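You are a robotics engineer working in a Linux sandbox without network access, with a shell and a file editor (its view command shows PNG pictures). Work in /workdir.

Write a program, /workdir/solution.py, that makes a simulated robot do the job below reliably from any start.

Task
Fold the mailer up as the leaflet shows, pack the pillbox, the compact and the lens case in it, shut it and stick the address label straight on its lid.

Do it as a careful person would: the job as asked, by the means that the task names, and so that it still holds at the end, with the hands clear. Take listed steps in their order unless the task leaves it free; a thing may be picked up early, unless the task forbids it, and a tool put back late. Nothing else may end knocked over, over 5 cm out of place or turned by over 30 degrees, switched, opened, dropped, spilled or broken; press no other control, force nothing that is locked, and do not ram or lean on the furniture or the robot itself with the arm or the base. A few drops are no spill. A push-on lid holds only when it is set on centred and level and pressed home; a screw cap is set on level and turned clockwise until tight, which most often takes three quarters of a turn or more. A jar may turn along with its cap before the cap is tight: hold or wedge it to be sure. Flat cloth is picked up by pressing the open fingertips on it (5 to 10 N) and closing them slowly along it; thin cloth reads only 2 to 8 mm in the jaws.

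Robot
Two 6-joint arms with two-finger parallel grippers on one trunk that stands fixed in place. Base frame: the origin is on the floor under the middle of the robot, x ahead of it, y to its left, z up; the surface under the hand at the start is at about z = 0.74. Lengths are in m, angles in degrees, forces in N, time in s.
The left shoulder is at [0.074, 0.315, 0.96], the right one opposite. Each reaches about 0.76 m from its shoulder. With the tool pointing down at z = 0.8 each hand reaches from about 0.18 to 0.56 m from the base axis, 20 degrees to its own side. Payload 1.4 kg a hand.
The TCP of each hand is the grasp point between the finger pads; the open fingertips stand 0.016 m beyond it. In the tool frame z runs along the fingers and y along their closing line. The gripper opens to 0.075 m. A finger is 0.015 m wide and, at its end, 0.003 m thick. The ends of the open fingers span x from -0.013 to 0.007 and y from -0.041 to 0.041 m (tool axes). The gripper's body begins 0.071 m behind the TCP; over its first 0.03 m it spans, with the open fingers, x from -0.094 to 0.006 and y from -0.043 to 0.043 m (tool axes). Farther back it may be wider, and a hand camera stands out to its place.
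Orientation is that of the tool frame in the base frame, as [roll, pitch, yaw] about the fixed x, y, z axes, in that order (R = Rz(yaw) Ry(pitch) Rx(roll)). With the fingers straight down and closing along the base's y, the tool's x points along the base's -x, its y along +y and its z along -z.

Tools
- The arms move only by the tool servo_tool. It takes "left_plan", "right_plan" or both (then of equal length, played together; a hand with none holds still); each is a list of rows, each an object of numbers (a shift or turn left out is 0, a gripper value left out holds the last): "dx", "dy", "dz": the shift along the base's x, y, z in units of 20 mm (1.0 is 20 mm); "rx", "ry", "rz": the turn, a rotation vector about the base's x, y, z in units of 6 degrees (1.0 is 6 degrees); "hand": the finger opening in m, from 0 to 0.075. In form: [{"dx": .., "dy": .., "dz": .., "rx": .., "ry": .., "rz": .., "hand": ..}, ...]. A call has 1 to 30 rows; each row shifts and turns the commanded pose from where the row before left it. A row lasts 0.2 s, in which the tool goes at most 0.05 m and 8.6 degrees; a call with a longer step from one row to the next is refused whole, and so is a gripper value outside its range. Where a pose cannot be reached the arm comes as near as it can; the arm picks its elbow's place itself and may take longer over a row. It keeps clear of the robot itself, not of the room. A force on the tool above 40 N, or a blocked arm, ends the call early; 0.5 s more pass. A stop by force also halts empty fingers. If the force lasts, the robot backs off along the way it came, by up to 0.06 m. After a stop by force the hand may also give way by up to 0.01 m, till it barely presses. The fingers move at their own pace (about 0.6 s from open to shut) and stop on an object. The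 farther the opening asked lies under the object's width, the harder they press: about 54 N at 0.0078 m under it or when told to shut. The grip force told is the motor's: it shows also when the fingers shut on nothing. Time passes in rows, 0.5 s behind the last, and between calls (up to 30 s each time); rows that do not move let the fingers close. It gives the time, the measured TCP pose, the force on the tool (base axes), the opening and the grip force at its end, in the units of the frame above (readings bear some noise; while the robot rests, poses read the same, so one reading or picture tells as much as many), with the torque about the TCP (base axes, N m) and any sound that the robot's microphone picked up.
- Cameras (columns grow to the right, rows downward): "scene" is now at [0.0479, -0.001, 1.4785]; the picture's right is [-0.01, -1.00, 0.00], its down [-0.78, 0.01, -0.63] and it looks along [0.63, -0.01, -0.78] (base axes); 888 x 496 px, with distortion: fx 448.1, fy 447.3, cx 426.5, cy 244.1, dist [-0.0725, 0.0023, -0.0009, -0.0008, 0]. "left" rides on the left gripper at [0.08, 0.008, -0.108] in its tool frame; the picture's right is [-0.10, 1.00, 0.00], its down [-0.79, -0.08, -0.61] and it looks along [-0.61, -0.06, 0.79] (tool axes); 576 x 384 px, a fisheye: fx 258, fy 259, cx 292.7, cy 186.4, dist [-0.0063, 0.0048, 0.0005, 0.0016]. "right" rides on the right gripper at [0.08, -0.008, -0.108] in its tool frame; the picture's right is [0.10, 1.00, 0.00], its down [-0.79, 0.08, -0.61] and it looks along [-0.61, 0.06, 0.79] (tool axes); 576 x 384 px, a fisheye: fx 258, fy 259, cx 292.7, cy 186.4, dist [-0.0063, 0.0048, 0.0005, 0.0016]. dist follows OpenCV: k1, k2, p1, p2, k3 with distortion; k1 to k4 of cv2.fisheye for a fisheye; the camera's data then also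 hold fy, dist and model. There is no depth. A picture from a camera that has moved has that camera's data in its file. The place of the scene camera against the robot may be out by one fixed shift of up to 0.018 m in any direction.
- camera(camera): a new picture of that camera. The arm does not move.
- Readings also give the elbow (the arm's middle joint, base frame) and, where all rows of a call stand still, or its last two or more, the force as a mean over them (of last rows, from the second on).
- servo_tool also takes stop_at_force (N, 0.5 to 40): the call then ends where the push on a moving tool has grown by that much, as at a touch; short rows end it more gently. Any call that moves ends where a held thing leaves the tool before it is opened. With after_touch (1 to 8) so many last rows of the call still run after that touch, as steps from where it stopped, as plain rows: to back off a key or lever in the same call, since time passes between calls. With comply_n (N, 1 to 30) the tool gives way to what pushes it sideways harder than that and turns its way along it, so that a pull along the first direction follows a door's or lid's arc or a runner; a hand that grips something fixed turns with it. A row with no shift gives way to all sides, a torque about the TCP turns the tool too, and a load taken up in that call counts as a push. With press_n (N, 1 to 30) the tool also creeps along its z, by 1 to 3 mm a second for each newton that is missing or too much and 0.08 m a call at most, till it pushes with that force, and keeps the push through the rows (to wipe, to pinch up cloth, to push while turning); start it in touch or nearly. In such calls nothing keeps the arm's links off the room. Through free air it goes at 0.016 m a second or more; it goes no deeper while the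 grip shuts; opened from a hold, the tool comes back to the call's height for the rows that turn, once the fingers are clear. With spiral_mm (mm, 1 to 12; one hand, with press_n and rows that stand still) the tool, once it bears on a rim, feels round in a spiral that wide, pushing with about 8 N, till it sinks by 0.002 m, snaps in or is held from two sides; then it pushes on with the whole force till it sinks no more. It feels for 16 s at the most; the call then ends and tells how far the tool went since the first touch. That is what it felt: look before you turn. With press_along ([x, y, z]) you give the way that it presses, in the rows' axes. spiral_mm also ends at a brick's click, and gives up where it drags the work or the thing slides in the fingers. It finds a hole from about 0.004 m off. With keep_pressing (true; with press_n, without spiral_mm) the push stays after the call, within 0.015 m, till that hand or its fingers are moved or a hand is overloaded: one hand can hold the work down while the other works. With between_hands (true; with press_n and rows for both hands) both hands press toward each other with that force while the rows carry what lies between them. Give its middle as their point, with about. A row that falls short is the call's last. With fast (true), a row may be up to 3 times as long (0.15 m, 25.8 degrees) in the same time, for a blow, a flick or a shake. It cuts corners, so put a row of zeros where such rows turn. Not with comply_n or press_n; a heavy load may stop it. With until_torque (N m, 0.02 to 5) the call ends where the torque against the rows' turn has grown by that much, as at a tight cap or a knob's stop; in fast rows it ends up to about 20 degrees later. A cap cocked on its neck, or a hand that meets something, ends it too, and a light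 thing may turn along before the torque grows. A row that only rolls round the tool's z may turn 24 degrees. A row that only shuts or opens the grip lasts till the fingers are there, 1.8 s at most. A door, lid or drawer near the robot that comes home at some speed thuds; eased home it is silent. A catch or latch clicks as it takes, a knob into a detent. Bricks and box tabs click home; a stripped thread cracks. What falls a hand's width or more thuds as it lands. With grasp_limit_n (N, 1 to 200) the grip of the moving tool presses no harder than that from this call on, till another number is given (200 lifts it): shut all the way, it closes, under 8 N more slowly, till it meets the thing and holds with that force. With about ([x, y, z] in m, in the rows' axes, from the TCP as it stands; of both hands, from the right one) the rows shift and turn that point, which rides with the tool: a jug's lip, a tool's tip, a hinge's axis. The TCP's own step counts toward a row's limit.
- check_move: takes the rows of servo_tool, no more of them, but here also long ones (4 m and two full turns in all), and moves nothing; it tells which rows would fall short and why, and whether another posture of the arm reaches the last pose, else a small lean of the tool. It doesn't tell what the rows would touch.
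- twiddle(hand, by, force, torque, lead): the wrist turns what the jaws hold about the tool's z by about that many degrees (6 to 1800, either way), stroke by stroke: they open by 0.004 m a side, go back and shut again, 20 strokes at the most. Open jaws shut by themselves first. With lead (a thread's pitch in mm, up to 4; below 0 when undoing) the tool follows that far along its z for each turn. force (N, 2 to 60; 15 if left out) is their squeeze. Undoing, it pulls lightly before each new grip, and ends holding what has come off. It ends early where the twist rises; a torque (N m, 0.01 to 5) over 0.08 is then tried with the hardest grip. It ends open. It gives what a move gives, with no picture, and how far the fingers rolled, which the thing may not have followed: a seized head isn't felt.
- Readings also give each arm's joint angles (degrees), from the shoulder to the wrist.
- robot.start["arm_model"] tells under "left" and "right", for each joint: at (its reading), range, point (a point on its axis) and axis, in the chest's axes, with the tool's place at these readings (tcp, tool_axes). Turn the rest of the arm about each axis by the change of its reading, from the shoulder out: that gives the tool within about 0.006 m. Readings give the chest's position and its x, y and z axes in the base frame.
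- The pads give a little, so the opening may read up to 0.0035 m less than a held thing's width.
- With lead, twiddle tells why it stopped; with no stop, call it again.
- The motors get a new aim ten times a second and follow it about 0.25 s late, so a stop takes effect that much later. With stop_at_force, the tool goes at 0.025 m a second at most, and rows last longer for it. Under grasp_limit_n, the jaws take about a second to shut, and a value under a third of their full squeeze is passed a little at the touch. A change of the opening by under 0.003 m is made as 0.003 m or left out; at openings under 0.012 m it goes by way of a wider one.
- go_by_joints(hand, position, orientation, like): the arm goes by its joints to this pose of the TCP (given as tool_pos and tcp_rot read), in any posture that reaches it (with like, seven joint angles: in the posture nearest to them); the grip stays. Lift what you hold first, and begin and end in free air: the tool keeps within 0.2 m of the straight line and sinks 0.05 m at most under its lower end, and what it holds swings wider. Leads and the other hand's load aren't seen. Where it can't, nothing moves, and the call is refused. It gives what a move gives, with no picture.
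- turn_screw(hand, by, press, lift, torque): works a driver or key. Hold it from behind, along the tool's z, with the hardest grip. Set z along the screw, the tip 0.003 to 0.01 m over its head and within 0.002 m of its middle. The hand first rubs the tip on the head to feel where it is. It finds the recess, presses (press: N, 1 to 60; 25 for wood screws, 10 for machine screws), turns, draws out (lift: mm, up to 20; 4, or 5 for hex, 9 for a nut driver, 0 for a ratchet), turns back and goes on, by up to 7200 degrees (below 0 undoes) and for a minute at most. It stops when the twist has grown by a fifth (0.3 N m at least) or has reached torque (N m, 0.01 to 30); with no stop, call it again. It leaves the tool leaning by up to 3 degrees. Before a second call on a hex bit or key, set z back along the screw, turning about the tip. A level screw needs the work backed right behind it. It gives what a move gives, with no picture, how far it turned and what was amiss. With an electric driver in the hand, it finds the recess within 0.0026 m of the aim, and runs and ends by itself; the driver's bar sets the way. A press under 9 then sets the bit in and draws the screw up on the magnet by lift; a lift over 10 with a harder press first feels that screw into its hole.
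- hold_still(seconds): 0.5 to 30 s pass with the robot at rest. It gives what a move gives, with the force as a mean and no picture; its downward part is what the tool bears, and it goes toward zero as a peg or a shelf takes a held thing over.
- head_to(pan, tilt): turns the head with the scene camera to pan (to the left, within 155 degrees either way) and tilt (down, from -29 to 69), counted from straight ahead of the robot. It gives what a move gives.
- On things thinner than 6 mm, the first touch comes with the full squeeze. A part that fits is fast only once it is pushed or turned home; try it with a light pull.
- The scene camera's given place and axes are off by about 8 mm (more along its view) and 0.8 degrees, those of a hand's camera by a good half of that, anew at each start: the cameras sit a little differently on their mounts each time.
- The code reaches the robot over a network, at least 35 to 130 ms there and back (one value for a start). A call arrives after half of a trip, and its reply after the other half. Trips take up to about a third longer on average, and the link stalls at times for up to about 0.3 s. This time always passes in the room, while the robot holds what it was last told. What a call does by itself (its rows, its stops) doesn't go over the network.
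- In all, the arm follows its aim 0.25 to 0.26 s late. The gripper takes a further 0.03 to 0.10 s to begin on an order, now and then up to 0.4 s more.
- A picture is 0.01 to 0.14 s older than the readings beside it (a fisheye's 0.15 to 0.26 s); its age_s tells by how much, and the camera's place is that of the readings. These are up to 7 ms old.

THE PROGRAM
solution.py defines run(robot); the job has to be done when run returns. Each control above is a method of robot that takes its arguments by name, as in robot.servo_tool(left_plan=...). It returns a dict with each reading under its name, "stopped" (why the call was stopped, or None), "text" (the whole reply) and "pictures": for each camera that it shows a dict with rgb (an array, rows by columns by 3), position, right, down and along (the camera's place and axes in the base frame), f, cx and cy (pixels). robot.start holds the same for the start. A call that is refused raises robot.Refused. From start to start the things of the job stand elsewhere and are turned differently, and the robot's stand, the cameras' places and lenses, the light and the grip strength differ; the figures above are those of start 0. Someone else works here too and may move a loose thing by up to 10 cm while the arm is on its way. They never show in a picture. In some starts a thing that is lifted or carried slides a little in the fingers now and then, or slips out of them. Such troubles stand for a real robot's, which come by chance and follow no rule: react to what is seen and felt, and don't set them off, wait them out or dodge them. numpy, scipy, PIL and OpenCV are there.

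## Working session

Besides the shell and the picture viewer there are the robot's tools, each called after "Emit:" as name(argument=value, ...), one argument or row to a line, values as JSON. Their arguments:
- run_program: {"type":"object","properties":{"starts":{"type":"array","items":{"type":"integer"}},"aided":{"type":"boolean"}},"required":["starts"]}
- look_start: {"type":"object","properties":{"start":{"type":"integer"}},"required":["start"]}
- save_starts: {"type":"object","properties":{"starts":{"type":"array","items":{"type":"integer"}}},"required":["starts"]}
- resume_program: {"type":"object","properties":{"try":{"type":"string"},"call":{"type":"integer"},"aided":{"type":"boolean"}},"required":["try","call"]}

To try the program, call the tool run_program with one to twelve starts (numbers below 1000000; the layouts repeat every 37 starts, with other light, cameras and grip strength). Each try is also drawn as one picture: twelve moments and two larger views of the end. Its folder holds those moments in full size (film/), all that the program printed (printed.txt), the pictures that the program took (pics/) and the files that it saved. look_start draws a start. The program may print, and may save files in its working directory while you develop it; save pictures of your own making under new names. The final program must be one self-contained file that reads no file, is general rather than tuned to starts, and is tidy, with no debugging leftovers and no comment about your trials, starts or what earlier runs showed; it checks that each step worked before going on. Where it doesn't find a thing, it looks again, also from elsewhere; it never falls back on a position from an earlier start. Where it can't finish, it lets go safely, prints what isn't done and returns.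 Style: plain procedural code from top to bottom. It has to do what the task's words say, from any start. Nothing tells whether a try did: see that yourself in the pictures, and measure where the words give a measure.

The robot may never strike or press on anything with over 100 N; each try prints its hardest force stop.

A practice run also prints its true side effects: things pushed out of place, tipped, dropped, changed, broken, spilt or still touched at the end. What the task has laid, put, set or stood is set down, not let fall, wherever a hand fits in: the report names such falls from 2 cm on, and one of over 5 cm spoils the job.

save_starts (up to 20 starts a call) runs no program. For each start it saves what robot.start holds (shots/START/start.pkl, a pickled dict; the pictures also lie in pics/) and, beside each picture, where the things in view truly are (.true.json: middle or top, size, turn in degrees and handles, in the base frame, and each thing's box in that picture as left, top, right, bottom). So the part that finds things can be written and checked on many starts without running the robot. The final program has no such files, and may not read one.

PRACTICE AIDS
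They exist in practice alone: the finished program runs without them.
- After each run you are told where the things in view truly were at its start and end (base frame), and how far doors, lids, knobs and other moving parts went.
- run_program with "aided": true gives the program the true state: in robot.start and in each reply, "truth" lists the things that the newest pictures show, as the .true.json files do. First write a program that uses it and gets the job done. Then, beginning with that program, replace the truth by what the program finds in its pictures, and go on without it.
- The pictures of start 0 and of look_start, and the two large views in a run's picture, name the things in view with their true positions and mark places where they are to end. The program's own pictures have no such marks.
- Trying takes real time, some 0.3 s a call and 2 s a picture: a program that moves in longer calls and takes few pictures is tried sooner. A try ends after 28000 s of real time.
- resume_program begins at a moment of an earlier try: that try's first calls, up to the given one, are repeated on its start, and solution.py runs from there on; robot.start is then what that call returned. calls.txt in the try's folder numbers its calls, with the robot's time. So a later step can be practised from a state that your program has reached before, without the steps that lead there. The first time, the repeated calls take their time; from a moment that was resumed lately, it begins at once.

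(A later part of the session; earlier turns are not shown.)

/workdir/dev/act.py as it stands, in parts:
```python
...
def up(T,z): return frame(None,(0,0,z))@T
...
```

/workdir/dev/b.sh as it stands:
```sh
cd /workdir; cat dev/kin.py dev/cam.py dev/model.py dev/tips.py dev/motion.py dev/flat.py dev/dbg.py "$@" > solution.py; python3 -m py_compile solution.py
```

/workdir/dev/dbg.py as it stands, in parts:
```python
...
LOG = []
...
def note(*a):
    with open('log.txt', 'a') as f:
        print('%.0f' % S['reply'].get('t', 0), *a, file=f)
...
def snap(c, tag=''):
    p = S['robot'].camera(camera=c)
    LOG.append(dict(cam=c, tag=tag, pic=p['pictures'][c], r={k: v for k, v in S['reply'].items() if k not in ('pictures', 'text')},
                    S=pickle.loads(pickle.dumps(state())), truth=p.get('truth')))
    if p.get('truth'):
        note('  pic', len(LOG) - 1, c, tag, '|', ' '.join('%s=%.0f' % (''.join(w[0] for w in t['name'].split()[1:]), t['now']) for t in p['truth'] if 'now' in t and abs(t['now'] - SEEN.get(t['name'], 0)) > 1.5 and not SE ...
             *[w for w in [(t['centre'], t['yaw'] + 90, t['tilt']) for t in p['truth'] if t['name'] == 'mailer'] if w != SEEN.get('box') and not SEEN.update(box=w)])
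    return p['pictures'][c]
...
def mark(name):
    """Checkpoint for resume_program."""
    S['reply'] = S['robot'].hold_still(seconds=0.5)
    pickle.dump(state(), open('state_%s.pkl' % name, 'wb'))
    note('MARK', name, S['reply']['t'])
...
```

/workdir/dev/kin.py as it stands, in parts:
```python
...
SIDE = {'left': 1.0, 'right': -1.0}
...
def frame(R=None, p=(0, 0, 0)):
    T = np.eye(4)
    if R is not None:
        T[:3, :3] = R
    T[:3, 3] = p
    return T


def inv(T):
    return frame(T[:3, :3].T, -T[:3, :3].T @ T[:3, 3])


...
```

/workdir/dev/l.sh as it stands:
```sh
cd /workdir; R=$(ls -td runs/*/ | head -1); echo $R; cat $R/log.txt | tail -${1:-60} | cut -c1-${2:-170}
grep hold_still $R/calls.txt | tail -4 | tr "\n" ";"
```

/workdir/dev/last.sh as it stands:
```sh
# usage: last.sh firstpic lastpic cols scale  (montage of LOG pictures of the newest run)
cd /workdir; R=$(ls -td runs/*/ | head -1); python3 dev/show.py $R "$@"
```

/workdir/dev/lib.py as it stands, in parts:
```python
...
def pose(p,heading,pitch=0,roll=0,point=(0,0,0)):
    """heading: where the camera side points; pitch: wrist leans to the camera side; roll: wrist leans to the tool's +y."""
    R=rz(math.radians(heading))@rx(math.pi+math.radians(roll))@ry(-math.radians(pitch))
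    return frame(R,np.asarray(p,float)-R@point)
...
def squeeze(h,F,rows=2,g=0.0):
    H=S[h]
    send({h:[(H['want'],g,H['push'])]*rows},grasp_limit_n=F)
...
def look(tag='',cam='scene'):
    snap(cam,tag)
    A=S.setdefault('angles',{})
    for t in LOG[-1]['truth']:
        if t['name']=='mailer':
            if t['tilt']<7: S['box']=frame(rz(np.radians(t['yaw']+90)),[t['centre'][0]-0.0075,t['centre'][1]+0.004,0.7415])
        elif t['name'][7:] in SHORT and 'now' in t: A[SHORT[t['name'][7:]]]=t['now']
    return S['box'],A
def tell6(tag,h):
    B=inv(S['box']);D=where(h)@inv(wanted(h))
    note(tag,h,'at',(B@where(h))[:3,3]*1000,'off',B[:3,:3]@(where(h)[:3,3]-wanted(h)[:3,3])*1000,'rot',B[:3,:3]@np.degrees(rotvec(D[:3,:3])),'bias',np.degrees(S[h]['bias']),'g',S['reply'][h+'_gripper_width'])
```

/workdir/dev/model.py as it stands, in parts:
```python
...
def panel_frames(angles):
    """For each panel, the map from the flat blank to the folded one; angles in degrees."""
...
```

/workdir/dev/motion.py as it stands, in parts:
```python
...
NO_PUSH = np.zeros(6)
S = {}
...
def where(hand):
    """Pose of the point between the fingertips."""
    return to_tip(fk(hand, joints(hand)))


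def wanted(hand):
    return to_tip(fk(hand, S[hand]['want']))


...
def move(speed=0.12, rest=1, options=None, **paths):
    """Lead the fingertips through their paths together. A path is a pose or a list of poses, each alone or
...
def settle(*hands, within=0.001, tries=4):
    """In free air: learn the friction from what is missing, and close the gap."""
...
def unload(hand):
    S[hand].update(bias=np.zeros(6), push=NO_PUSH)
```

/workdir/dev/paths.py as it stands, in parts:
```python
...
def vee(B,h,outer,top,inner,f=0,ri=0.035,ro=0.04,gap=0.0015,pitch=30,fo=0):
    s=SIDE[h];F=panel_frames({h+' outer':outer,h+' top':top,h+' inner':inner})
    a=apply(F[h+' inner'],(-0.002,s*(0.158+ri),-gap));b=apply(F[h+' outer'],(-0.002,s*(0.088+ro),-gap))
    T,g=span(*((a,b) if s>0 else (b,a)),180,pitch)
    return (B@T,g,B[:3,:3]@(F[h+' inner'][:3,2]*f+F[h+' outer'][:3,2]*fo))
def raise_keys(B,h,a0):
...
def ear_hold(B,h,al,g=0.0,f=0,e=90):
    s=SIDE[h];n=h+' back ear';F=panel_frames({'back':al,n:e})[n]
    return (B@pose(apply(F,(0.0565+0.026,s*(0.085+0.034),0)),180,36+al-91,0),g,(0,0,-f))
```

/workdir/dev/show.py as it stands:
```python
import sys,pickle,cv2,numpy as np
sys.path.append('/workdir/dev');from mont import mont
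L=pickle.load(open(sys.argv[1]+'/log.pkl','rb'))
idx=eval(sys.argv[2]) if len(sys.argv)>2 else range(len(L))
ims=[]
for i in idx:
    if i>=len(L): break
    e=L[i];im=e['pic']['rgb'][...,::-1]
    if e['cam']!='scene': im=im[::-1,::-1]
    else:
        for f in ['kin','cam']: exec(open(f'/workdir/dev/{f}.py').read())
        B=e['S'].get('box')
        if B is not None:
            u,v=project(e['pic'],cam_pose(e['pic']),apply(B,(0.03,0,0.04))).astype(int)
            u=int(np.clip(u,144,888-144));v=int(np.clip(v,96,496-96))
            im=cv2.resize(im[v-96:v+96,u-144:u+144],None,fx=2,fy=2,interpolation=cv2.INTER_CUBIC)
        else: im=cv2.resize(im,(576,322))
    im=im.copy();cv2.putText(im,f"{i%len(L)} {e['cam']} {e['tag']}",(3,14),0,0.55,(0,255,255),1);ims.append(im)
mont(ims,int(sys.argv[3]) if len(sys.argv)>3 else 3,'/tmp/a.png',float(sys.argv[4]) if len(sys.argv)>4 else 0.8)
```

View /tmp/a.png

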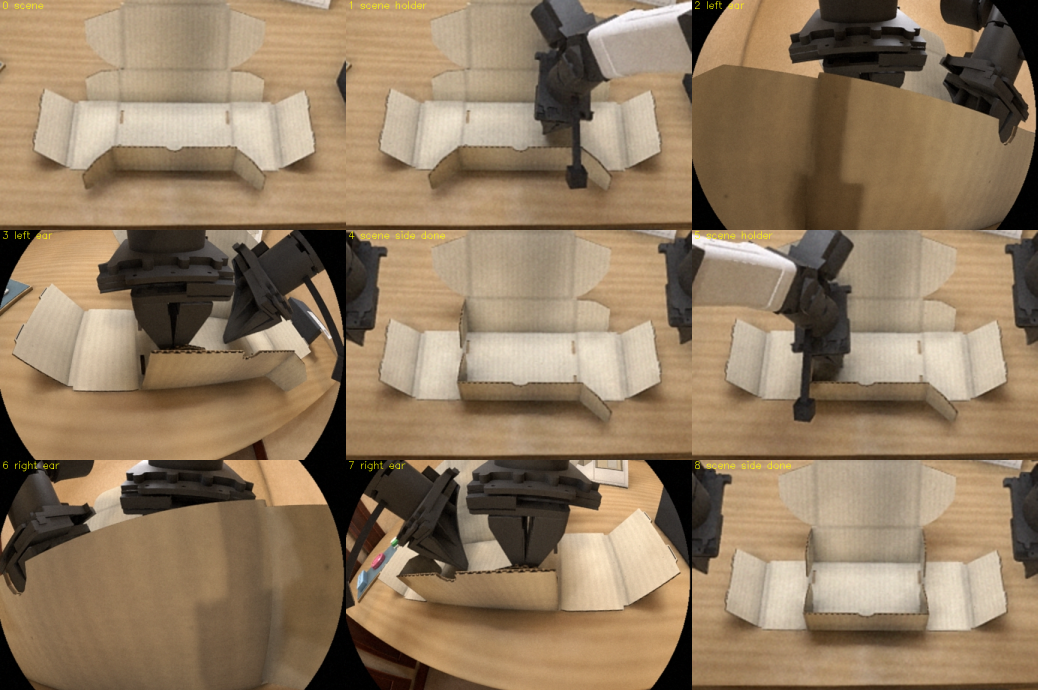

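```bash
cd /workdir; cat dev/exp27.py dev/exp28.py dev/exp29.py; cat runs/045_start0/log.txt | cut -c1-200 | grep '>>'; cat runs/046_start0/log.txt runs/047_start0/log.txt | cut -c1-200 | grep '>>'
```

```text
FROM='042_start0/state_pinched'
def work():
    B,A=look()
    h,o='right','left';s=-1
    def at(X,z,pitch,g=None,f=0):
        T=B@pose((X,s*0.0845,z),180,pitch,0);F=np.array((0,0,-f))
        return (T,g,np.r_[F,np.cross(T[:3,:3]@(0.006,0,-0.071),F)])
    unload(h);move(**{h:[(None,0.016)]},rest=2)
    move(**{h:[at(0.01,0.038,38),at(0.028,0.03,46)]},speed=0.04);settle(h);tell6('pitched',h);look('pitched',h)
    for z,f in ((0.02,0),(0.013,4),(0.01,12),(0.008,20),(0.006,27)):
        move(**{h:at(0.028,z,46,None,f)},speed=0.02,rest=3);tell6('down',h);note(S['reply'][h+'_ft_force']);look('down',h)
    look('side',o)
    mark('pressed')
    squeeze(h,20,3);tell6('pinched',h);look('pinched',h)
    move(**{h:[(None,0.016)]},rest=2)
    unload(h);move(**{h:at(0.028,0.03,46)},speed=0.03);move(**{h:[(None,0.04)]},rest=3);look('open',h)
FROM='042_start0/state_pinched'
def work():
    B,A=look()
    h,o='right','left';s=-1
    def at(X,z,pitch,g=None,f=0):
        T=B@pose((X,s*0.0845,z),180,pitch,0);F=np.array((0,0,-f))
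        return (T,g,np.r_[F,np.cross(T[:3,:3]@(0.006,0,-0.071),F)])
    def show(tag):
        snap(h,tag);t={x['name'][7:]:x.get('now') for x in LOG[-1]['truth']}
        note('>>',tag,'z %.1f'%((inv(B)@where(h))[2,3]*1000),S['reply'][h+'_ft_force'],S['reply'][h+'_gripper_width'],S['reply'][h+'_grip_force'],[t.get(k) for k in ('right outer wall','right wall top','right inner wall','front wall','back wall')])
    unload(h);move(**{h:[(None,0.016)]},rest=2)
    move(**{h:[at(0.0,0.03,30),at(0.0,0.012,30)]},speed=0.04);settle(h);show('low')
    squeeze(h,200,4);show('low pinch')
    move(**{h:[(None,0.014)]},rest=2)
    move(**{h:[at(0.01,0.025,38),at(0.028,0.022,46)]},speed=0.04);settle(h);show('pitched')
    mark('pitched')
    for f in (0,6,12,18,24):
        move(**{h:at(0.028,0.02,46,None,f)},speed=0.02,rest=3);show('press %d'%f)
        squeeze(h,200,4);show('pinch')
        if f<24: move(**{h:[(None,0.013)]},rest=3)
    mark('pressed')
    unload(h);move(**{h:[(None,None)]},rest=3);move(**{h:[(None,0.016)]},rest=2)
    move(**{h:at(0.028,0.03,46)},speed=0.03);move(**{h:[(None,0.04)]},rest=3);show('open')
FROM='044_start0/state_pitched'
def work():
    B,A=look()
    h,o='right','left';s=-1
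    def at(X,z,pitch,g=None,f=0):
        T=B@pose((X,s*0.0845,z),180,pitch,0);F=np.array((0,0,-f))
        return (T,g,np.r_[F,np.cross(T[:3,:3]@(0.006,0,-0.071),F)])
    def show(tag):
        snap(h,tag);t={x['name'][7:]:x.get('now') for x in LOG[-1]['truth']}
        note('>>',tag,'z %.1f'%((inv(B)@where(h))[2,3]*1000),S['reply'][h+'_ft_force'],S['reply'][h+'_gripper_width'],S['reply'][h+'_grip_force'],[t.get(k) for k in ('right outer wall','right wall top','right inner wall','front wall','back wall')])
    squeeze(h,9,6);show('light')
    for f in (8,16,22,28):
        move(**{h:at(0.028,0.02,46,None,f)},speed=0.02,rest=4);show('press %d'%f)
    mark('pressed')
    unload(o);move(**{o:[(None,None)]},rest=3);move(**{o:[(None,0.03)]},rest=3);move(**{o:up(wanted(o),0.1)});show('let go')
    move(**{o:B@pose((-0.02,0.06,0.085),110,22,0)});settle(o);snap(o,'look')
    move(**{o:B@pose((-0.02,0.045,0.05),95,15,0)});settle(o);snap(o,'look');show('later')
    note([(x['name'],x.get('now')) for x in LOG[-2]['truth']])
566 >> light z 20.4 [-1.0, -0.6, 5.9] 0.0085 29.6 [90.4, 58.7, 120.8, None, 83.6]
567 >> press 8 z 18.4 [-6.2, -4.0, 12.9] 0.0085 29.9 [90.4, 59.3, 120.2, None, 83.7]
569 >> press 16 z 16.7 [-9.5, -4.8, 21.5] 0.0085 29.7 [90.4, 60.1, 119.5, None, 83.7]
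571 >> press 22 z 14.1 [-8.8, -3.6, 25.4] 0.0085 29.7 [90.4, 60.3, 119.3, None, 83.7]
572 >> press 28 z 9.1 [-7.7, -1.7, 29.5] 0.0085 29.7 [90.4, 60.5, 119.1, None, 83.6]
579 >> let go z 9.2 [-5.4, -0.8, 25.3] 0.0085 30.2 [90.4, 61.0, 118.7, 81.6, 83.6]
592 >> later z 9.8 [-5.3, -0.5, 24.6] 0.0085 30.2 [90.3, None, 118.3, 81.7, 83.5]
588 >> back z 17.6 [-3.6, -1.8, 10.2] 0.0085 30.2 [90.4, 60.4, 119.2, 81.6, 83.5]
604 >> front z 17.5 [-2.3, -1.7, 9.9] 0.0085 29.9 [90.4, 60.5, 119.1, None, 83.2]
610 >> free z 17.5 [-2.5, -1.4, 10.0] 0.0085 29.4 [90.4, 60.5, 119.1, 81.6, 83.1]
610 >> free z 17.5 [-2.5, -1.4, 10.0] 0.0085 29.4 [90.4, 60.5, 119.1, 81.6, 83.1]
615 >> loose z 14.2 [-0.5, 0.7, 13.8] 0.0115 0.2 [90.1, 64.4, 113.8, 81.9, 82.0]
616 >> press 22 z 12.2 [-1.4, -1.7, 20.3] 0.0115 0.3 [90.0, 67.1, 111.3, 82.1, 82.1]
618 >> press 28 z 7.9 [-1.4, 0.4, 23.1] 0.0115 0.1 [90.0, 69.2, 109.2, 82.4, 82.4]
620 >> pinch z 7.8 [-2.1, -1.1, 23.4] 0.0085 54.3 [90.4, 68.7, 111.3, 82.5, 82.5]
629 >> open z 29.6 [5.3, 4.1, -4.4] 0.0398 0.7 [87.9, 48.3, 97.5, 82.4, 81.0]
629 >> open z 29.6 [5.3, 4.1, -4.4] 0.0398 0.7 [87.9, 48.3, 97.5, 82.4, 81.0]
```

```bash
cd /workdir; cat >> dev/act.py <<'E'
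def show(tag,h,c=None):
    snap(c or h,tag);t={x['name'][7:]:x.get('now') for x in LOG[-1]['truth']}
    note('>>',tag,'z %.1f'%((inv(S['box'])@where(h))[2,3]*1000),S['reply'][h+'_ft_force'],S['reply'][h+'_gripper_width'],S['reply'][h+'_grip_force'],[t.get(k) for k in (h+' outer wall',h+' wall top',h+' inner wall','front wall','back wall')])
def strip(B,h,X,z,pitch,g=None,f=0):
    T=B@pose((X,SIDE[h]*0.0845,z),180,pitch,0);F=np.array((0,0,-f))
    return (T,g,np.r_[F,np.cross(T[:3,:3]@(0.006,0,-0.071),F)])
E
cat > dev/exp33.py <<'E'
FROM='050_start0/state_ears'
def work():
    B,A=look()
    h,o='right','left'
    k=ear_hold(B,o,A['back']+2,0.03,e=87)
    move(**{o:[(up(frame(None,(-0.03,0,0))@k[0],0.07),0.03),k]});settle(o);look('at ear',o)
    squeeze(o,200,3);tell6('ear',o)
    move(**{o:[ear_hold(B,o,75,f=2),ear_hold(B,o,88,f=6),ear_hold(B,o,92,f=12)]},speed=0.05,rest=3);tell6('ear',o);B,A=look('held')
    mark('held')
    a,b=raise_keys(B,h,A['right inner'])
    move(**{h:[(k,0.0) for k in a]});settle(h)
    move(**{h:b},speed=0.05,rest=2);show('raised',h)
    move(**{h:[vee(B,h,90,10,i,2.5,r,0.036,fo=2.5) for i,r in ((100,0.035),(120,0.036),(140,0.036))]},speed=0.04,rest=2);show('vee',h)
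    unload(h);move(**{h:[strip(B,h,0.0,0.012,30,0.016)]},speed=0.04);settle(h);show('low',h)
    squeeze(h,200,4);show('low pinch',h)
    mark('pinched')
    move(**{h:[(None,0.014)]},rest=2)
    move(**{h:[strip(B,h,0.01,0.025,38),strip(B,h,0.028,0.022,46,0.0115)]},speed=0.04);settle(h);show('pitched',h)
    for f in (8,16,24):
        move(**{h:strip(B,h,0.028,0.02,46,None,f)},speed=0.02,rest=3);show('press %d'%f,h)
    squeeze(h,200,4);show('pinch',h)
    mark('pressed')
    move(**{h:strip(B,h,0.028,0.02,46,0.014,0)},speed=0.02,rest=3)
    move(**{h:strip(B,h,0.028,0.03,46)},speed=0.03);move(**{h:[(None,0.04)]},rest=3);show('open',h)
E
sh dev/b.sh dev/lib.py dev/act.py dev/paths.py dev/exp33.py
```

```text
(no output)
```

Emit:
resume_program(
  try="050_start0",
  call=338,
  aided=true,
)

```text
start 0: the program ran to its end; ended at 637 s after 42 calls; force stops 0; side effects: lp box left back ear is still touched; picture: runs/051_start0/film.png
truly, at the start (base frame, m): mailer middle [0.463, 0.016, 0.741], turned -89.0 degrees; pillbox middle [0.403, 0.433, 0.759], turned 62.0 degrees; mailer inside top [0.467, 0.016, 0.743], turned -89.0 degrees; compact middle [0.474, 0.395, 0.758], turned 62.0 degrees; lens case middle [0.544, 0.357, 0.758], turned 62.0 degrees; address label middle [0.436, -0.342, 0.815], turned -82.0 degrees; label feeder middle [0.474, -0.336, 0.777], turned -82.0 degrees; mailer right inner wall middle [0.466, -0.173, 0.741], turned to 0.0 degrees (shut 90.0, open 0.0); mailer right wall top middle [0.465, -0.139, 0.741], turned to 0.0 degrees (shut 90.0, open 0.0); mailer right front ear middle [0.378, -0.095, 0.741], turned to -0.0 degrees (shut 90.0, open 0.0); lost property board middle [0.478, 0.392, 0.745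], turned 62.0 degrees; mailer right outer wall middle [0.465, -0.104, 0.741], turned to -0.0 degrees (shut 90.0, open 0.0)
truly, at the end (base frame, m): mailer middle [0.42, -0.001, 0.741], turned -92.0 degrees; mailer inside top [0.424, -0.001, 0.743], turned -92.0 degrees; compact middle [0.474, 0.395, 0.758], turned 62.0 degrees; lens case middle [0.544, 0.357, 0.758], turned 62.0 degrees; mailer right back ear middle [0.449, -0.086, 0.772], turned to 90.0 degrees (shut 90.0, open 0.0); mailer left back ear middle [0.454, 0.083, 0.772], turned to 90.1 degrees (shut 90.0, open 0.0); mailer left front ear middle [0.392, 0.083, 0.771], turned to 94.1 degrees (shut 90.0, open 0.0); mailer left outer wall middle [0.424, 0.119, 0.742], turned to 0.0 degrees (shut 90.0, open 0.0); mailer right front ear middle [0.387, -0.088, 0.771], turned to 82.5 degrees (shut 90.0, open 0.0); mailer right outer wall middle [0.417, -0.12, 0.742], turned to 0.4 degrees (shut 90.0, open 0.0); mailer left wall top middle [0.425, 0.154, 0.742], turned to 1.3 degrees (shut 90.0, open 0.0); mailer right lid wing middle [0.475, -0.102, 0.86], turned to -1.5 degrees (shut 90.0, open 0.0); mailer back wall middle [0.477, -0.002, 0.773], turned to 89.9 degrees (shut 90.0, open 0.0); mailer right wall top middle [0.416, -0.155, 0.742], turned to 1.1 degrees (shut 90.0, open 0.0); mailer right inner wall middle [0.415, -0.169, 0.771], turned to 68.5 degrees (shut 90.0, open 0.0); mailer left inner wall middle [0.425, 0.177, 0.766], turned to 49.1 degrees (shut 90.0, open 0.0)
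truly, parts that move: mailer right inner wall turns from 90 (shut) to 0 (open) degrees: 0 at the start, 0 to 68.5 on the way, 68.5 at the end; mailer right wall top turns from 90 (shut) to 0 (open) degrees: 0 at the start, 0 to 1.2 on the way, 1.1 at the end; mailer right front ear turns from 90 (shut) to 0 (open) degrees: -0 at the start, -42 to 166.3 on the way, 82.5 at the end; mailer right outer wall turns from 90 (shut) to 0 (open) degrees: -0 at the start, -0 to 0.4 on the way, 0.4 at the end; mailer left inner wall turns from 90 (shut) to 0 (open) degrees: 49.3 at the start, 49.1 to 49.3 on the way, 49.1 at the end; mailer left front ear turns from 90 (shut) to 0 (open) degrees: -42.1 at the start, -42.1 to 166.7 on the way, 94.1 at the end; mailer left wall top turns from 90 (shut) to 0 (open) degrees: 1.4 at the start, 1.3 to 1.4 on the way, 1.3 at the end; mailer left outer wall turns from 90 (shut) to 0 (open) degrees: -0 at the start, -0 to -0 on the way, 0 at the end
```

```bash
cd /workdir; sh dev/l.sh 60 200 | sed 's/bias.*g / g /' | grep -v '| *$'; sh dev/last.sh "range(1,13)" 4 0.5
```

```text
runs/051_start0/
585   pic 0 scene  | liw=49 riw=49 lfe=94 rfe=95 lbe=86 rbe=89 ([0.428, -0.004, 0.741], -1.0, 0)
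591   pic 1 left at ear | bw=61 fw=86 ([0.428, -0.004, 0.742], -1.0, 1)
592 ear left at [38.9 87.2 38.6] off [ 0.4  0.4 -0.2] rot [ 0.1  0.1 -0.1]  g 0.002
596 ear left at [13.7 88.5 20.8] off [-7.9  3.5 -4. ] rot [0.4 1.3 0.1]  g 0.002
596   pic 2 scene held | lbe=89 bw=89 ([0.423, -0.002, 0.741], 0.0, 0)
597 MARK held 597.0
610   pic 3 right raised | rbe=92 ([0.421, -0.001, 0.741], -2.0, 0)
610 >> raised z 52.6 [-0.8, -0.9, -5.6] 0.047 0.2 [0.4, None, None, None, None]
613   pic 4 right vee | riw=68
613 >> vee z 36.3 [-5.8, -5.8, 1.9] 0.024 0.1 [0.4, 1.2, 68.5, None, None]
616 >> low z 11.5 [-4.3, -4.4, 2.4] 0.015 0.1 [0.4, 1.1, 68.5, None, None]
617   pic 6 right low pinch | rfe=89 rbe=90
617 >> low pinch z 11.6 [-6.6, -5.0, 2.4] 0.0022 54.2 [0.4, 1.1, 68.5, None, None]
618 MARK pinched 618.5
624 >> pitched z 21.8 [-4.4, -4.7, 3.7] 0.0112 0.0 [0.4, 1.1, 68.5, None, 89.8]
626   pic 8 right press 8 |  ([0.42, -0.001, 0.741], -2.0, 0)
626 >> press 8 z 8.4 [-1.4, -2.8, 6.1] 0.0112 0.5 [0.4, 1.1, 68.5, None, None]
627 >> press 16 z 6.9 [2.6, -0.5, 12.3] 0.0112 0.1 [0.4, 1.1, 68.5, None, None]
629 >> press 24 z 3.6 [3.7, -0.7, 15.6] 0.0112 0.2 [0.4, 1.1, 68.5, None, 89.9]
631 >> pinch z 3.8 [1.6, -1.2, 17.6] 0.002 54.4 [0.4, 1.1, 68.5, None, 89.9]
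632 MARK pressed 631.9
636   pic 12 right open | rfe=82
636 >> open z 31.9 [0.2, -1.2, -5.4] 0.04 0.0 [0.4, 1.1, 68.5, None, 89.9]
338 584.6 s hold_still;348 597.0 s hold_still;362 618.5 s hold_still;376 631.9 s hold_still;
```

View /tmp/a.png

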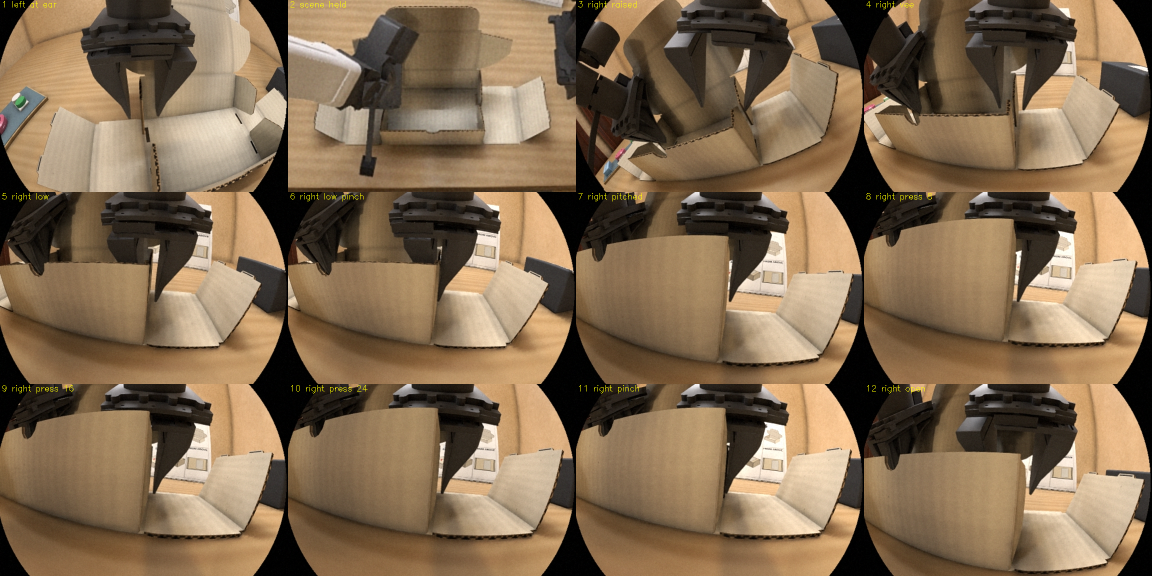

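```bash
cd /workdir; ls runs/051_start0/film; sed -n 338,380p runs/051_start0/calls.txt; cat dev/exp23.py dev/exp24.py dev/exp25.py | head -80
```

```text
00_474s.png
01_500s.png
02_500s.png
03_528s.png
04_556s.png
05_556s.png
06_585s.png
07_585s.png
08_596s.png
09_627s.png
10_627s.png
11_637s.png
338 584.6 s hold_still
339 584.7 s camera
340 587.6 s servo_tool
341 588.6 s servo_tool
342 589.6 s servo_tool
343 590.6 s servo_tool
344 590.8 s camera
345 592.2 s servo_tool
346 595.8 s servo_tool
347 595.9 s camera
348 597.0 s hold_still
349 599.5 s servo_tool
350 600.6 s servo_tool
351 601.7 s servo_tool
352 602.7 s servo_tool
353 603.7 s servo_tool
354 609.6 s servo_tool
355 609.7 s camera
356 613.3 s servo_tool
357 613.4 s camera
358 615.5 s servo_tool
359 615.6 s camera
360 617.3 s servo_tool
361 617.4 s camera
362 618.5 s hold_still
363 619.7 s servo_tool
364 622.2 s servo_tool
365 623.2 s servo_tool
366 624.2 s servo_tool
367 624.3 s camera
368 625.8 s servo_tool
369 625.9 s camera
370 627.3 s servo_tool
371 627.4 s camera
372 628.9 s servo_tool
373 629.0 s camera
374 630.6 s servo_tool
375 630.8 s camera
376 631.9 s hold_still
377 633.7 s servo_tool
378 634.9 s servo_tool
379 636.5 s servo_tool
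380 636.7 s camera
FROM='035_start0/state_ears'
def work():
    B,A=look()
    h,o='right','left'
    hold(o,B@pose((0.005,0.04*SIDE[o],0.002),180,15,15*SIDE[o]),15,0.11);B,A=look('holder')
    def push(al,f,z=0):
        F=wall(al);return (up(B@pose(apply(F,(-0.0565-0.045,-0.06,-0.002)),180,20,-20,(-0.003,0,0)),z),0.0,B[:3,:3]@F[:3,2]*f)
    move(right=[push(55,0,0.06),push(58,0)]);settle(h)
    move(right=[push(80,1),push(95,2),push(108,5)],speed=0.04,rest=3);look('nudge');wait(5);look('dwelt');unload(h)
    move(right=[push(80,0),push(58,0),push(55,0,0.08)]);B,A=look('nudged')
    mark('nudged')
    a,b,c=side_keys(B,h,A['right inner'])
    move(**{h:[(k,0.0) for k in a]});settle(h)
    move(**{h:b+c[:2]},speed=0.05,rest=2);tell6('side',h);look('side',h)
    mark('raised')
    a,b=prop_keys(B,o,A['back'])
    let_go(o,0.11);move(**{o:[B@pose((0.02,0.19,0.14),180,15,35)]+a});look('behind')
    move(**{o:b},speed=0.05,rest=2);tell6('prop',o);look('prop');look('prop',h)
    mark('propped')
    for k in c[2:]:
        move(**{h:k},speed=0.04,rest=2);tell6('side',h);look('side',h)
    unload(h)
    squeeze(h,200,3);tell6('pinched',h);look('pinched',h)
    mark('pinched')
    move(**{h:[(None,None,(0,0,-15))]},rest=3);tell6('pushed',h);look('pushed',h)
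    unload(h);move(**{h:[(None,0.025)]},rest=3);look('open',h)
FROM='035_start0/state_ears'
def work():
    B,A=look()
    h,o='right','left'
    def T(fr,ba,f=0,z=0): return tee(B,o,fr,ba,A[o+' front ear'],A[o+' back ear'],f,z)
    move(**{o:[T(A['front'],A['back'],0,0.06),T(A['front'],A['back'],0,0.008)]});settle(o);look('over',o);look('over',h)
    move(**{o:[T(A['front'],A['back'],0,0.0),T(A['front'],A['back'],5)]},speed=0.02,rest=3);tell6('tee',o);look('on',o)
    move(**{o:[T(78,73,6),T(82,80,8)]},speed=0.02,rest=3);tell6('tee',o);look('half',o);look('half',h)
    mark('half')
    a,b=raise_keys(B,h,A['right inner'])
    move(**{h:[(k,0.0) for k in a]});settle(h)
    move(**{h:b[:-3]},speed=0.05,rest=2);tell6('side',h);look('side',h)
    for k in b[-3:]:
        move(**{h:k},speed=0.04,rest=2);tell6('side',h);look('side',h)
    move(**{o:[T(86,86,8),T(91,91,8)]},speed=0.02,rest=3);tell6('tee',o);look('full',o);look('full',h)
    mark('raised')
    for i,r in ((100,0.035),(120,0.036),(140,0.036)):
        move(**{h:vee(B,h,90,10,i,2.5,r,0.036,fo=2.5)},speed=0.04,rest=2);tell6('vee',h);look('vee',h)
    unload(h)
    squeeze(h,200,3);tell6('pinched',h);look('pinched',h)
    mark('pinched')
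    move(**{h:[(None,None,(0,0,-15))]},rest=3);tell6('pushed',h);look('pushed',h)
    unload(h);move(**{h:[(None,0.025)]},rest=3);look('open',h)
FROM='035_start0/state_ears'
def work():
    B,A=look()
    h,o='right','left'
    def at(X,z,g=None,f=0,Y=0.086,pitch=30): return (B@pose((X,Y,z),180,pitch,0),g,(0,0,-f))
    move(left=[at(0.04,0.1,0.035,Y=0.09),at(0.045,0.035,Y=0.09)]);settle(o)
    squeeze(o,15,2);tell6('back ear',o);look('gripped',o)
    move(left=[at(0.035,0.022,f=1),at(0.028,0.006,f=6)],speed=0.03,rest=4);tell6('wiped',o);look('wiped',o);wait(3)
    unload(o);move(left=[(None,0.03)],rest=3,options=dict(grasp_limit_n=200));B,A=look('open',o)
    move(left=[at(0.01,0.03),at(-0.016,0.03)],speed=0.05);settle(o)
    squeeze(o,15,2);tell6('front ear',o);look('gripped',o)
    move(left=[at(-0.012,0.02,f=1),at(-0.008,0.008,f=6)],speed=0.03,rest=4);tell6('wiped',o);look('wiped',o);wait(3)
    unload(o);move(left=[(None,0.03)],rest=3,options=dict(grasp_limit_n=200));B,A=look('open',o)
    move(left=[at(0.014,0.018)],speed=0.05);settle(o)
    mark('both')
    squeeze(o,15,2);tell6('both',o);look('gripped',o);look('gripped',h)
    move(left=[at(0.014,0.002,f=4),at(0.014,0.002,f=15)],speed=0.03,rest=4);tell6('wiped',o);look('wiped',o);look('wiped',h);look('wiped')
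    mark('wiped')
```

View /workdir/runs/051_start0/film.png

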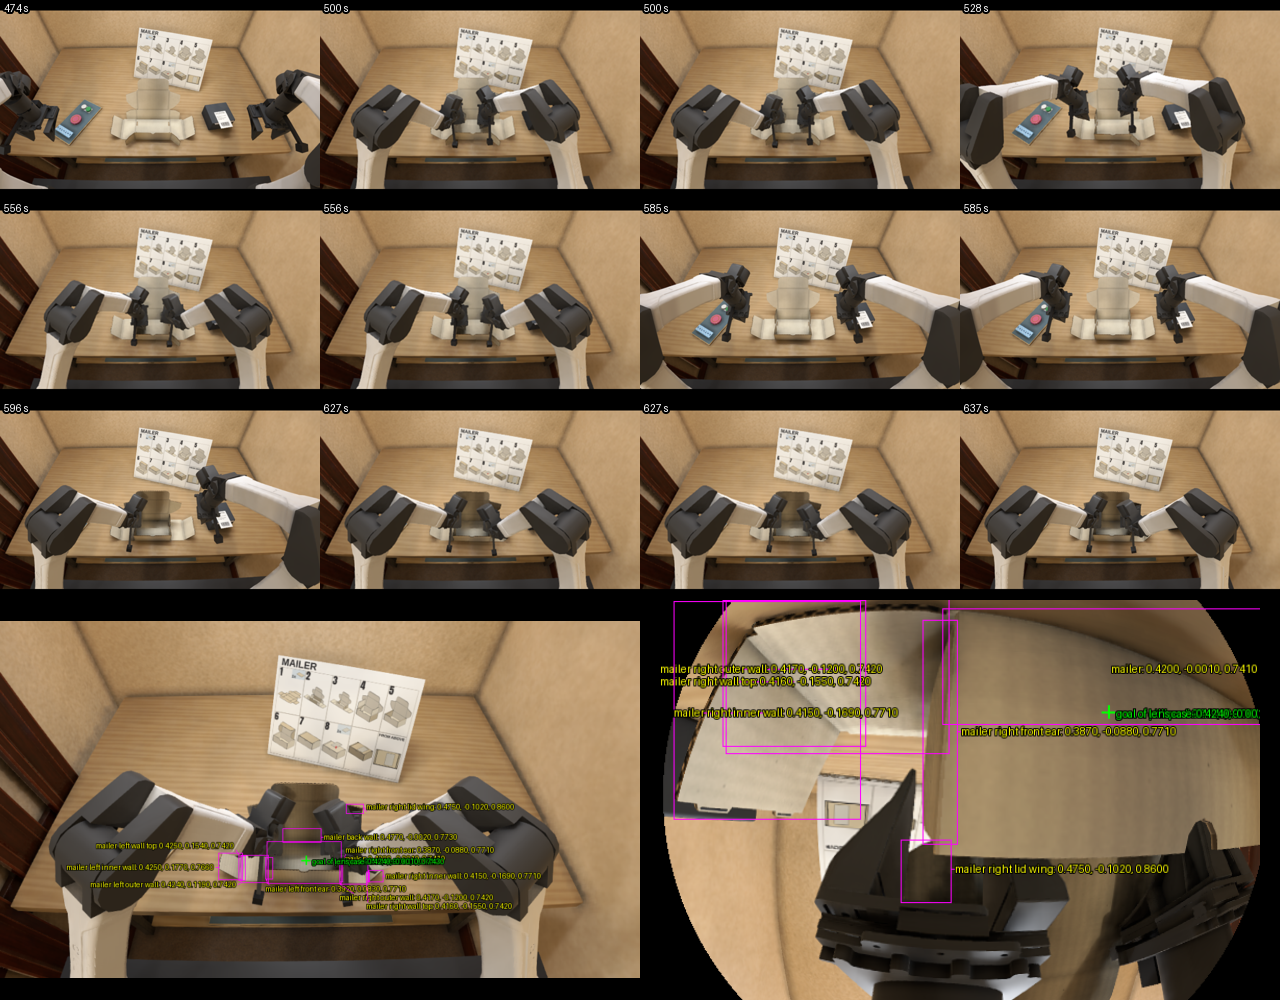

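```bash
cd /workdir; cat >> dev/paths.py <<'E'
def take_keys(B,h,a0,D=0.026,L=0.0635,pitch=25):
    s=SIDE[h];keys=[]
    for t in np.radians(np.linspace(a0,90,5)):
        g=D/math.tan(t)+0.003/math.sin(t)+(0.012 if t<1.55 else 0)
        keys.append((B@pose((-0.002,s*(0.158+L*math.cos(t)+0.0015),L*math.sin(t)-D),180,pitch,0,(0.005,s*g/2,0)),g if t<1.55 else 0.0,NO_PUSH))
    first=frame(None,B[:3,1]*s*0.008)@keys[0][0]
    return [(up(first,0.08),keys[0][1]),first],keys
def grip_key(B,h,outer,psi,m=0,D=0.026,pitch=25,g=None):
    s=SIDE[h];n=h+' inner';F=panel_frames({h+' outer':outer,n:psi-outer})[n];F0=panel_frames({n:90})[n]
    T=B@F@inv(F0)@pose((-0.002,s*0.158,0.0635-D),180,pitch,0,(0.005,0,0))
    return (T,g,B[:3,:3]@panel_frames({h+' outer':outer})[h+' outer'][:3,2]*m)
E
cat > dev/exp34.py <<'E'
FROM='051_start0/state_held'
def work():
    B,A=look()
    h,o='right','left';s=SIDE[h]
    a,b=take_keys(B,h,A[h+' inner'])
    move(**{h:a});settle(h)
    move(**{h:b},speed=0.05,rest=3);show('taken',h)
    move(**{h:[grip_key(B,h,*k) for k in ((15,92,2.5),(35,96,2.5),(60,100,2),(88,105,2))]},speed=0.06,rest=3);show('lifted',h,'scene');show('lifted',h)
    move(**{h:[grip_key(B,h,*k) for k in ((70,102,0.5),(52,95,0))]},speed=0.06,rest=2);show('eased',h)
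    move(**{h:[(None,0.04)]},rest=3);move(**{h:up(wanted(h),0.045)});B,A=look('free');show('free',h)
    mark('lifted')
    a,b=raise_keys(B,h,50)
    k=b[-4]
    move(**{h:[(up(frame(None,B[:3,1]*s*0.05)@k[0],0.04),k[1]),frame(None,B[:3,1]*s*0.05)@k[0]]});settle(h);show('outside',h)
    for k in b[-4:]:
        move(**{h:k},speed=0.05,rest=2);show('raise',h)
    move(**{h:[vee(B,h,90,10,i,2.5,r,0.036,fo=2.5) for i,r in ((100,0.035),(120,0.036),(140,0.036))]},speed=0.04,rest=2);show('vee',h)
    unload(h);move(**{h:[strip(B,h,0.0,0.012,30,0.016)]},speed=0.04);settle(h);show('low',h)
    squeeze(h,200,4);show('low pinch',h)
    mark('pinched')
    move(**{h:[(None,0.014)]},rest=2)
    move(**{h:[strip(B,h,0.01,0.025,38),strip(B,h,0.028,0.022,46,0.0115)]},speed=0.04);settle(h);show('pitched',h)
    for f in (8,16,24):
        move(**{h:strip(B,h,0.028,0.02,46,None,f)},speed=0.02,rest=3);show('press %d'%f,h)
    squeeze(h,200,4);show('pinch',h)
    mark('pressed')
    move(**{h:strip(B,h,0.028,0.02,46,0.014,0)},speed=0.02,rest=3)
    move(**{h:strip(B,h,0.028,0.03,46)},speed=0.03);move(**{h:[(None,0.04)]},rest=3);show('open',h)
E
sh dev/b.sh dev/lib.py dev/act.py dev/paths.py dev/exp34.py
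```

```text
(no output)
```

Emit:
resume_program(
  try="051_start0",
  call=348,
  aided=true,
)

```text
start 0: the program ran to its end; ended at 664 s after 60 calls; force stops 0; side effects: lp box left back ear is still touched; picture: runs/052_start0/film.png
truly, at the start (base frame, m): mailer middle [0.463, 0.016, 0.741], turned -89.0 degrees; pillbox middle [0.403, 0.433, 0.759], turned 62.0 degrees; mailer inside top [0.467, 0.016, 0.743], turned -89.0 degrees; compact middle [0.474, 0.395, 0.758], turned 62.0 degrees; lens case middle [0.544, 0.357, 0.758], turned 62.0 degrees; address label middle [0.436, -0.342, 0.815], turned -82.0 degrees; label feeder middle [0.474, -0.336, 0.777], turned -82.0 degrees; mailer right inner wall middle [0.466, -0.173, 0.741], turned to 0.0 degrees (shut 90.0, open 0.0); mailer right wall top middle [0.465, -0.139, 0.741], turned to 0.0 degrees (shut 90.0, open 0.0); mailer right front ear middle [0.378, -0.095, 0.741], turned to -0.0 degrees (shut 90.0, open 0.0); lost property board middle [0.478, 0.392, 0.745], turned 62.0 degrees; mailer right outer wall middle [0.465, -0.104, 0.741], turned to -0.0 degrees (shut 90.0, open 0.0)
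truly, at the end (base frame, m): mailer middle [0.422, -0.003, 0.742], turned -90.0 degrees; pillbox middle [0.403, 0.433, 0.759], turned 62.0 degrees; mailer inside top [0.426, -0.003, 0.743], turned -90.0 degrees; compact middle [0.474, 0.395, 0.758], turned 62.0 degrees; lens case middle [0.544, 0.357, 0.758], turned 62.0 degrees; address label middle [0.436, -0.342, 0.815], turned -81.0 degrees; mailer right inner wall middle [0.423, -0.084, 0.774], turned to 87.8 degrees (shut 90.0, open 0.0); mailer left back ear middle [0.453, 0.083, 0.772], turned to 88.4 degrees (shut 90.0, open 0.0); mailer right outer wall middle [0.423, -0.091, 0.774], turned to 89.6 degrees (shut 90.0, open 0.0); mailer right back ear middle [0.454, -0.088, 0.772], turned to 89.5 degrees (shut 90.0, open 0.0); mailer right wall top middle [0.423, -0.088, 0.805], turned to 91.5 degrees (shut 90.0, open 0.0); mailer left front ear middle [0.39, 0.08, 0.773], turned to 94.0 degrees (shut 90.0, open 0.0); mailer right front ear middle [0.39, -0.088, 0.773], turned to 89.7 degrees (shut 90.0, open 0.0); mailer left outer wall middle [0.422, 0.117, 0.743], turned to 0.6 degrees (shut 90.0, open 0.0); mailer left wall top middle [0.422, 0.152, 0.743], turned to 1.3 degrees (shut 90.0, open 0.0); mailer right lid wing middle [0.481, -0.103, 0.86], turned to -1.4 degrees (shut 90.0, open 0.0)
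truly, parts that move: mailer right inner wall turns from 90 (shut) to 0 (open) degrees: 0 at the start, 0 to 140.9 on the way, 87.8 at the end; mailer right wall top turns from 90 (shut) to 0 (open) degrees: 0 at the start, -2.5 to 91.7 on the way, 91.5 at the end; mailer right front ear turns from 90 (shut) to 0 (open) degrees: -0 at the start, -0 to 94.9 on the way, 89.7 at the end; mailer right outer wall turns from 90 (shut) to 0 (open) degrees: -0 at the start, -0 to 90.5 on the way, 89.6 at the end; mailer left inner wall turns from 90 (shut) to 0 (open) degrees: 49.2 at the start, 49.1 to 49.2 on the way, 49.1 at the end; mailer left front ear turns from 90 (shut) to 0 (open) degrees: 94.2 at the start, 94 to 94.2 on the way, 94 at the end; mailer left wall top turns from 90 (shut) to 0 (open) degrees: 1.3 at the start, 1.3 to 1.3 on the way, 1.3 at the end; mailer left outer wall turns from 90 (shut) to 0 (open) degrees: 0 at the start, 0 to 0.9 on the way, 0.6 at the end
```

```bash
cd /workdir; sh dev/l.sh 70 200 | sed 's/bias.*g / g /' | grep -v '| *$'; sh dev/last.sh "range(1,21)" 5 0.45
```

```text
runs/052_start0/
597   pic 0 scene  | lbe=89 lfe=94 liw=49 bw=89 fw=86 riw=49 ([0.423, -0.002, 0.741], 0.0, 0)
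604   pic 1 right taken | riw=80 rwt=7 row=3 rbe=89 rfe=95 ([0.423, -0.005, 0.742], 0.0, 0)
604 >> taken z 38.4 [-6.1, -5.1, 1.1] 0.002 54.3 [3.2, 6.9, 80.3, None, None]
608   pic 2 scene lifted | riw=17 rwt=-2 row=90 ([0.421, -0.002, 0.742], -1.0, 0)
608 >> lifted z 105.0 [-7.2, -11.0, -2.7] 0.002 53.7 [90.4, -2.5, 16.8, None, None]
608 >> lifted z 105.0 [-7.2, -11.0, -2.7] 0.002 53.7 [90.4, -2.5, 16.8, None, None]
610   pic 4 right eased | riw=40 rwt=-0 row=55 ([0.421, -0.002, 0.743], -1.0, 1)
610 >> eased z 92.0 [7.0, 6.2, -2.3] 0.002 54.0 [55.1, -0.1, 40.2, None, None]
613   pic 5 scene free |  ([0.421, -0.002, 0.741], -1.0, 0)
613 >> free z 144.4 [0.1, 1.5, -3.4] 0.04 0.1 [None, None, 40.2, 85.9, 89.7]
614 MARK lifted 614.2
619   pic 7 right outside | row=44
619 >> outside z 62.2 [-6.0, 0.6, 1.3] 0.0615 0.0 [44.5, -0.1, 40.2, None, 89.8]
621   pic 8 right raise | rwt=2 riw=51 row=70
621 >> raise z 63.4 [-4.9, -3.0, 3.0] 0.0615 0.2 [70.4, 2.4, 51.2, None, None]
623   pic 9 right raise | rwt=5 riw=65 row=77
623 >> raise z 58.8 [0.6, -2.5, 5.3] 0.0585 0.2 [77.1, 4.8, 65.0, None, None]
624   pic 10 right raise | rwt=8 riw=74 row=90
624 >> raise z 59.2 [-5.8, -5.4, 6.1] 0.0418 0.1 [90.4, 8.5, 73.5, None, None]
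627   pic 11 right raise | riw=84
627 >> raise z 57.5 [-0.6, -4.9, -2.8] 0.045 0.8 [90.4, 9.2, 83.7, None, None]
631   pic 12 right vee | riw=141 rfe=90 ([0.421, -0.001, 0.741], -1.0, 0)
631 >> vee z 41.8 [-6.1, -6.7, 2.8] 0.021 1.4 [90.4, 8.7, 140.8, None, None]
637   pic 13 right low | riw=125 lbe=92 rwt=46 ([0.417, 0.001, 0.741], -3.0, 0)
637 >> low z 11.6 [7.4, 5.1, -0.1] 0.0163 2.4 [90.4, 46.5, 125.0, None, 90.0]
639   pic 14 right low pinch | riw=123 rwt=56 ([0.417, 0.0, 0.742], -3.0, 0)
639 >> low pinch z 11.5 [9.1, 6.0, -1.0] 0.0085 54.4 [90.5, 56.5, 122.9, None, 90.1]
640 MARK pinched 639.9
650 SAID stopped in row 2 (right hand): the held thing left the tool; the commanded pose is now the measured one
651   pic 15 right pitched | riw=121 lbe=87 ([0.424, -0.003, 0.742], 1.0, 0)
651 >> pitched z 19.8 [3.7, 0.7, -5.5] 0.0115 2.6 [90.4, 55.3, 121.3, None, None]
653   pic 16 right press 8 | riw=115 rwt=63
653 >> press 8 z 15.0 [-2.8, -2.1, 13.3] 0.0112 0.9 [90.2, 63.4, 115.0, None, None]
655 SAID heard: click, click
655   pic 17 right press 16 | riw=99 rwt=81
655 >> press 16 z 12.1 [-2.2, -0.3, 19.8] 0.011 0.4 [89.7, 80.8, 99.0, None, None]
656   pic 18 right press 24 | riw=89 rwt=92
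656 >> press 24 z 7.1 [-2.4, -0.2, 25.8] 0.011 0.1 [89.6, 91.6, 88.8, None, None]
658 >> pinch z 7.9 [-1.9, -2.9, 26.1] 0.009 54.3 [90.3, 91.1, 89.4, None, None]
659 MARK pressed 658.9
664   pic 20 right open |  ([0.422, -0.003, 0.742], 0.0, 0)
664 >> open z 31.8 [-0.3, 0.7, -6.4] 0.0403 0.0 [89.6, 91.5, 87.8, None, None]
348 597.0 s hold_still;364 614.2 s hold_still;387 639.9 s hold_still;404 658.9 s hold_still;
```

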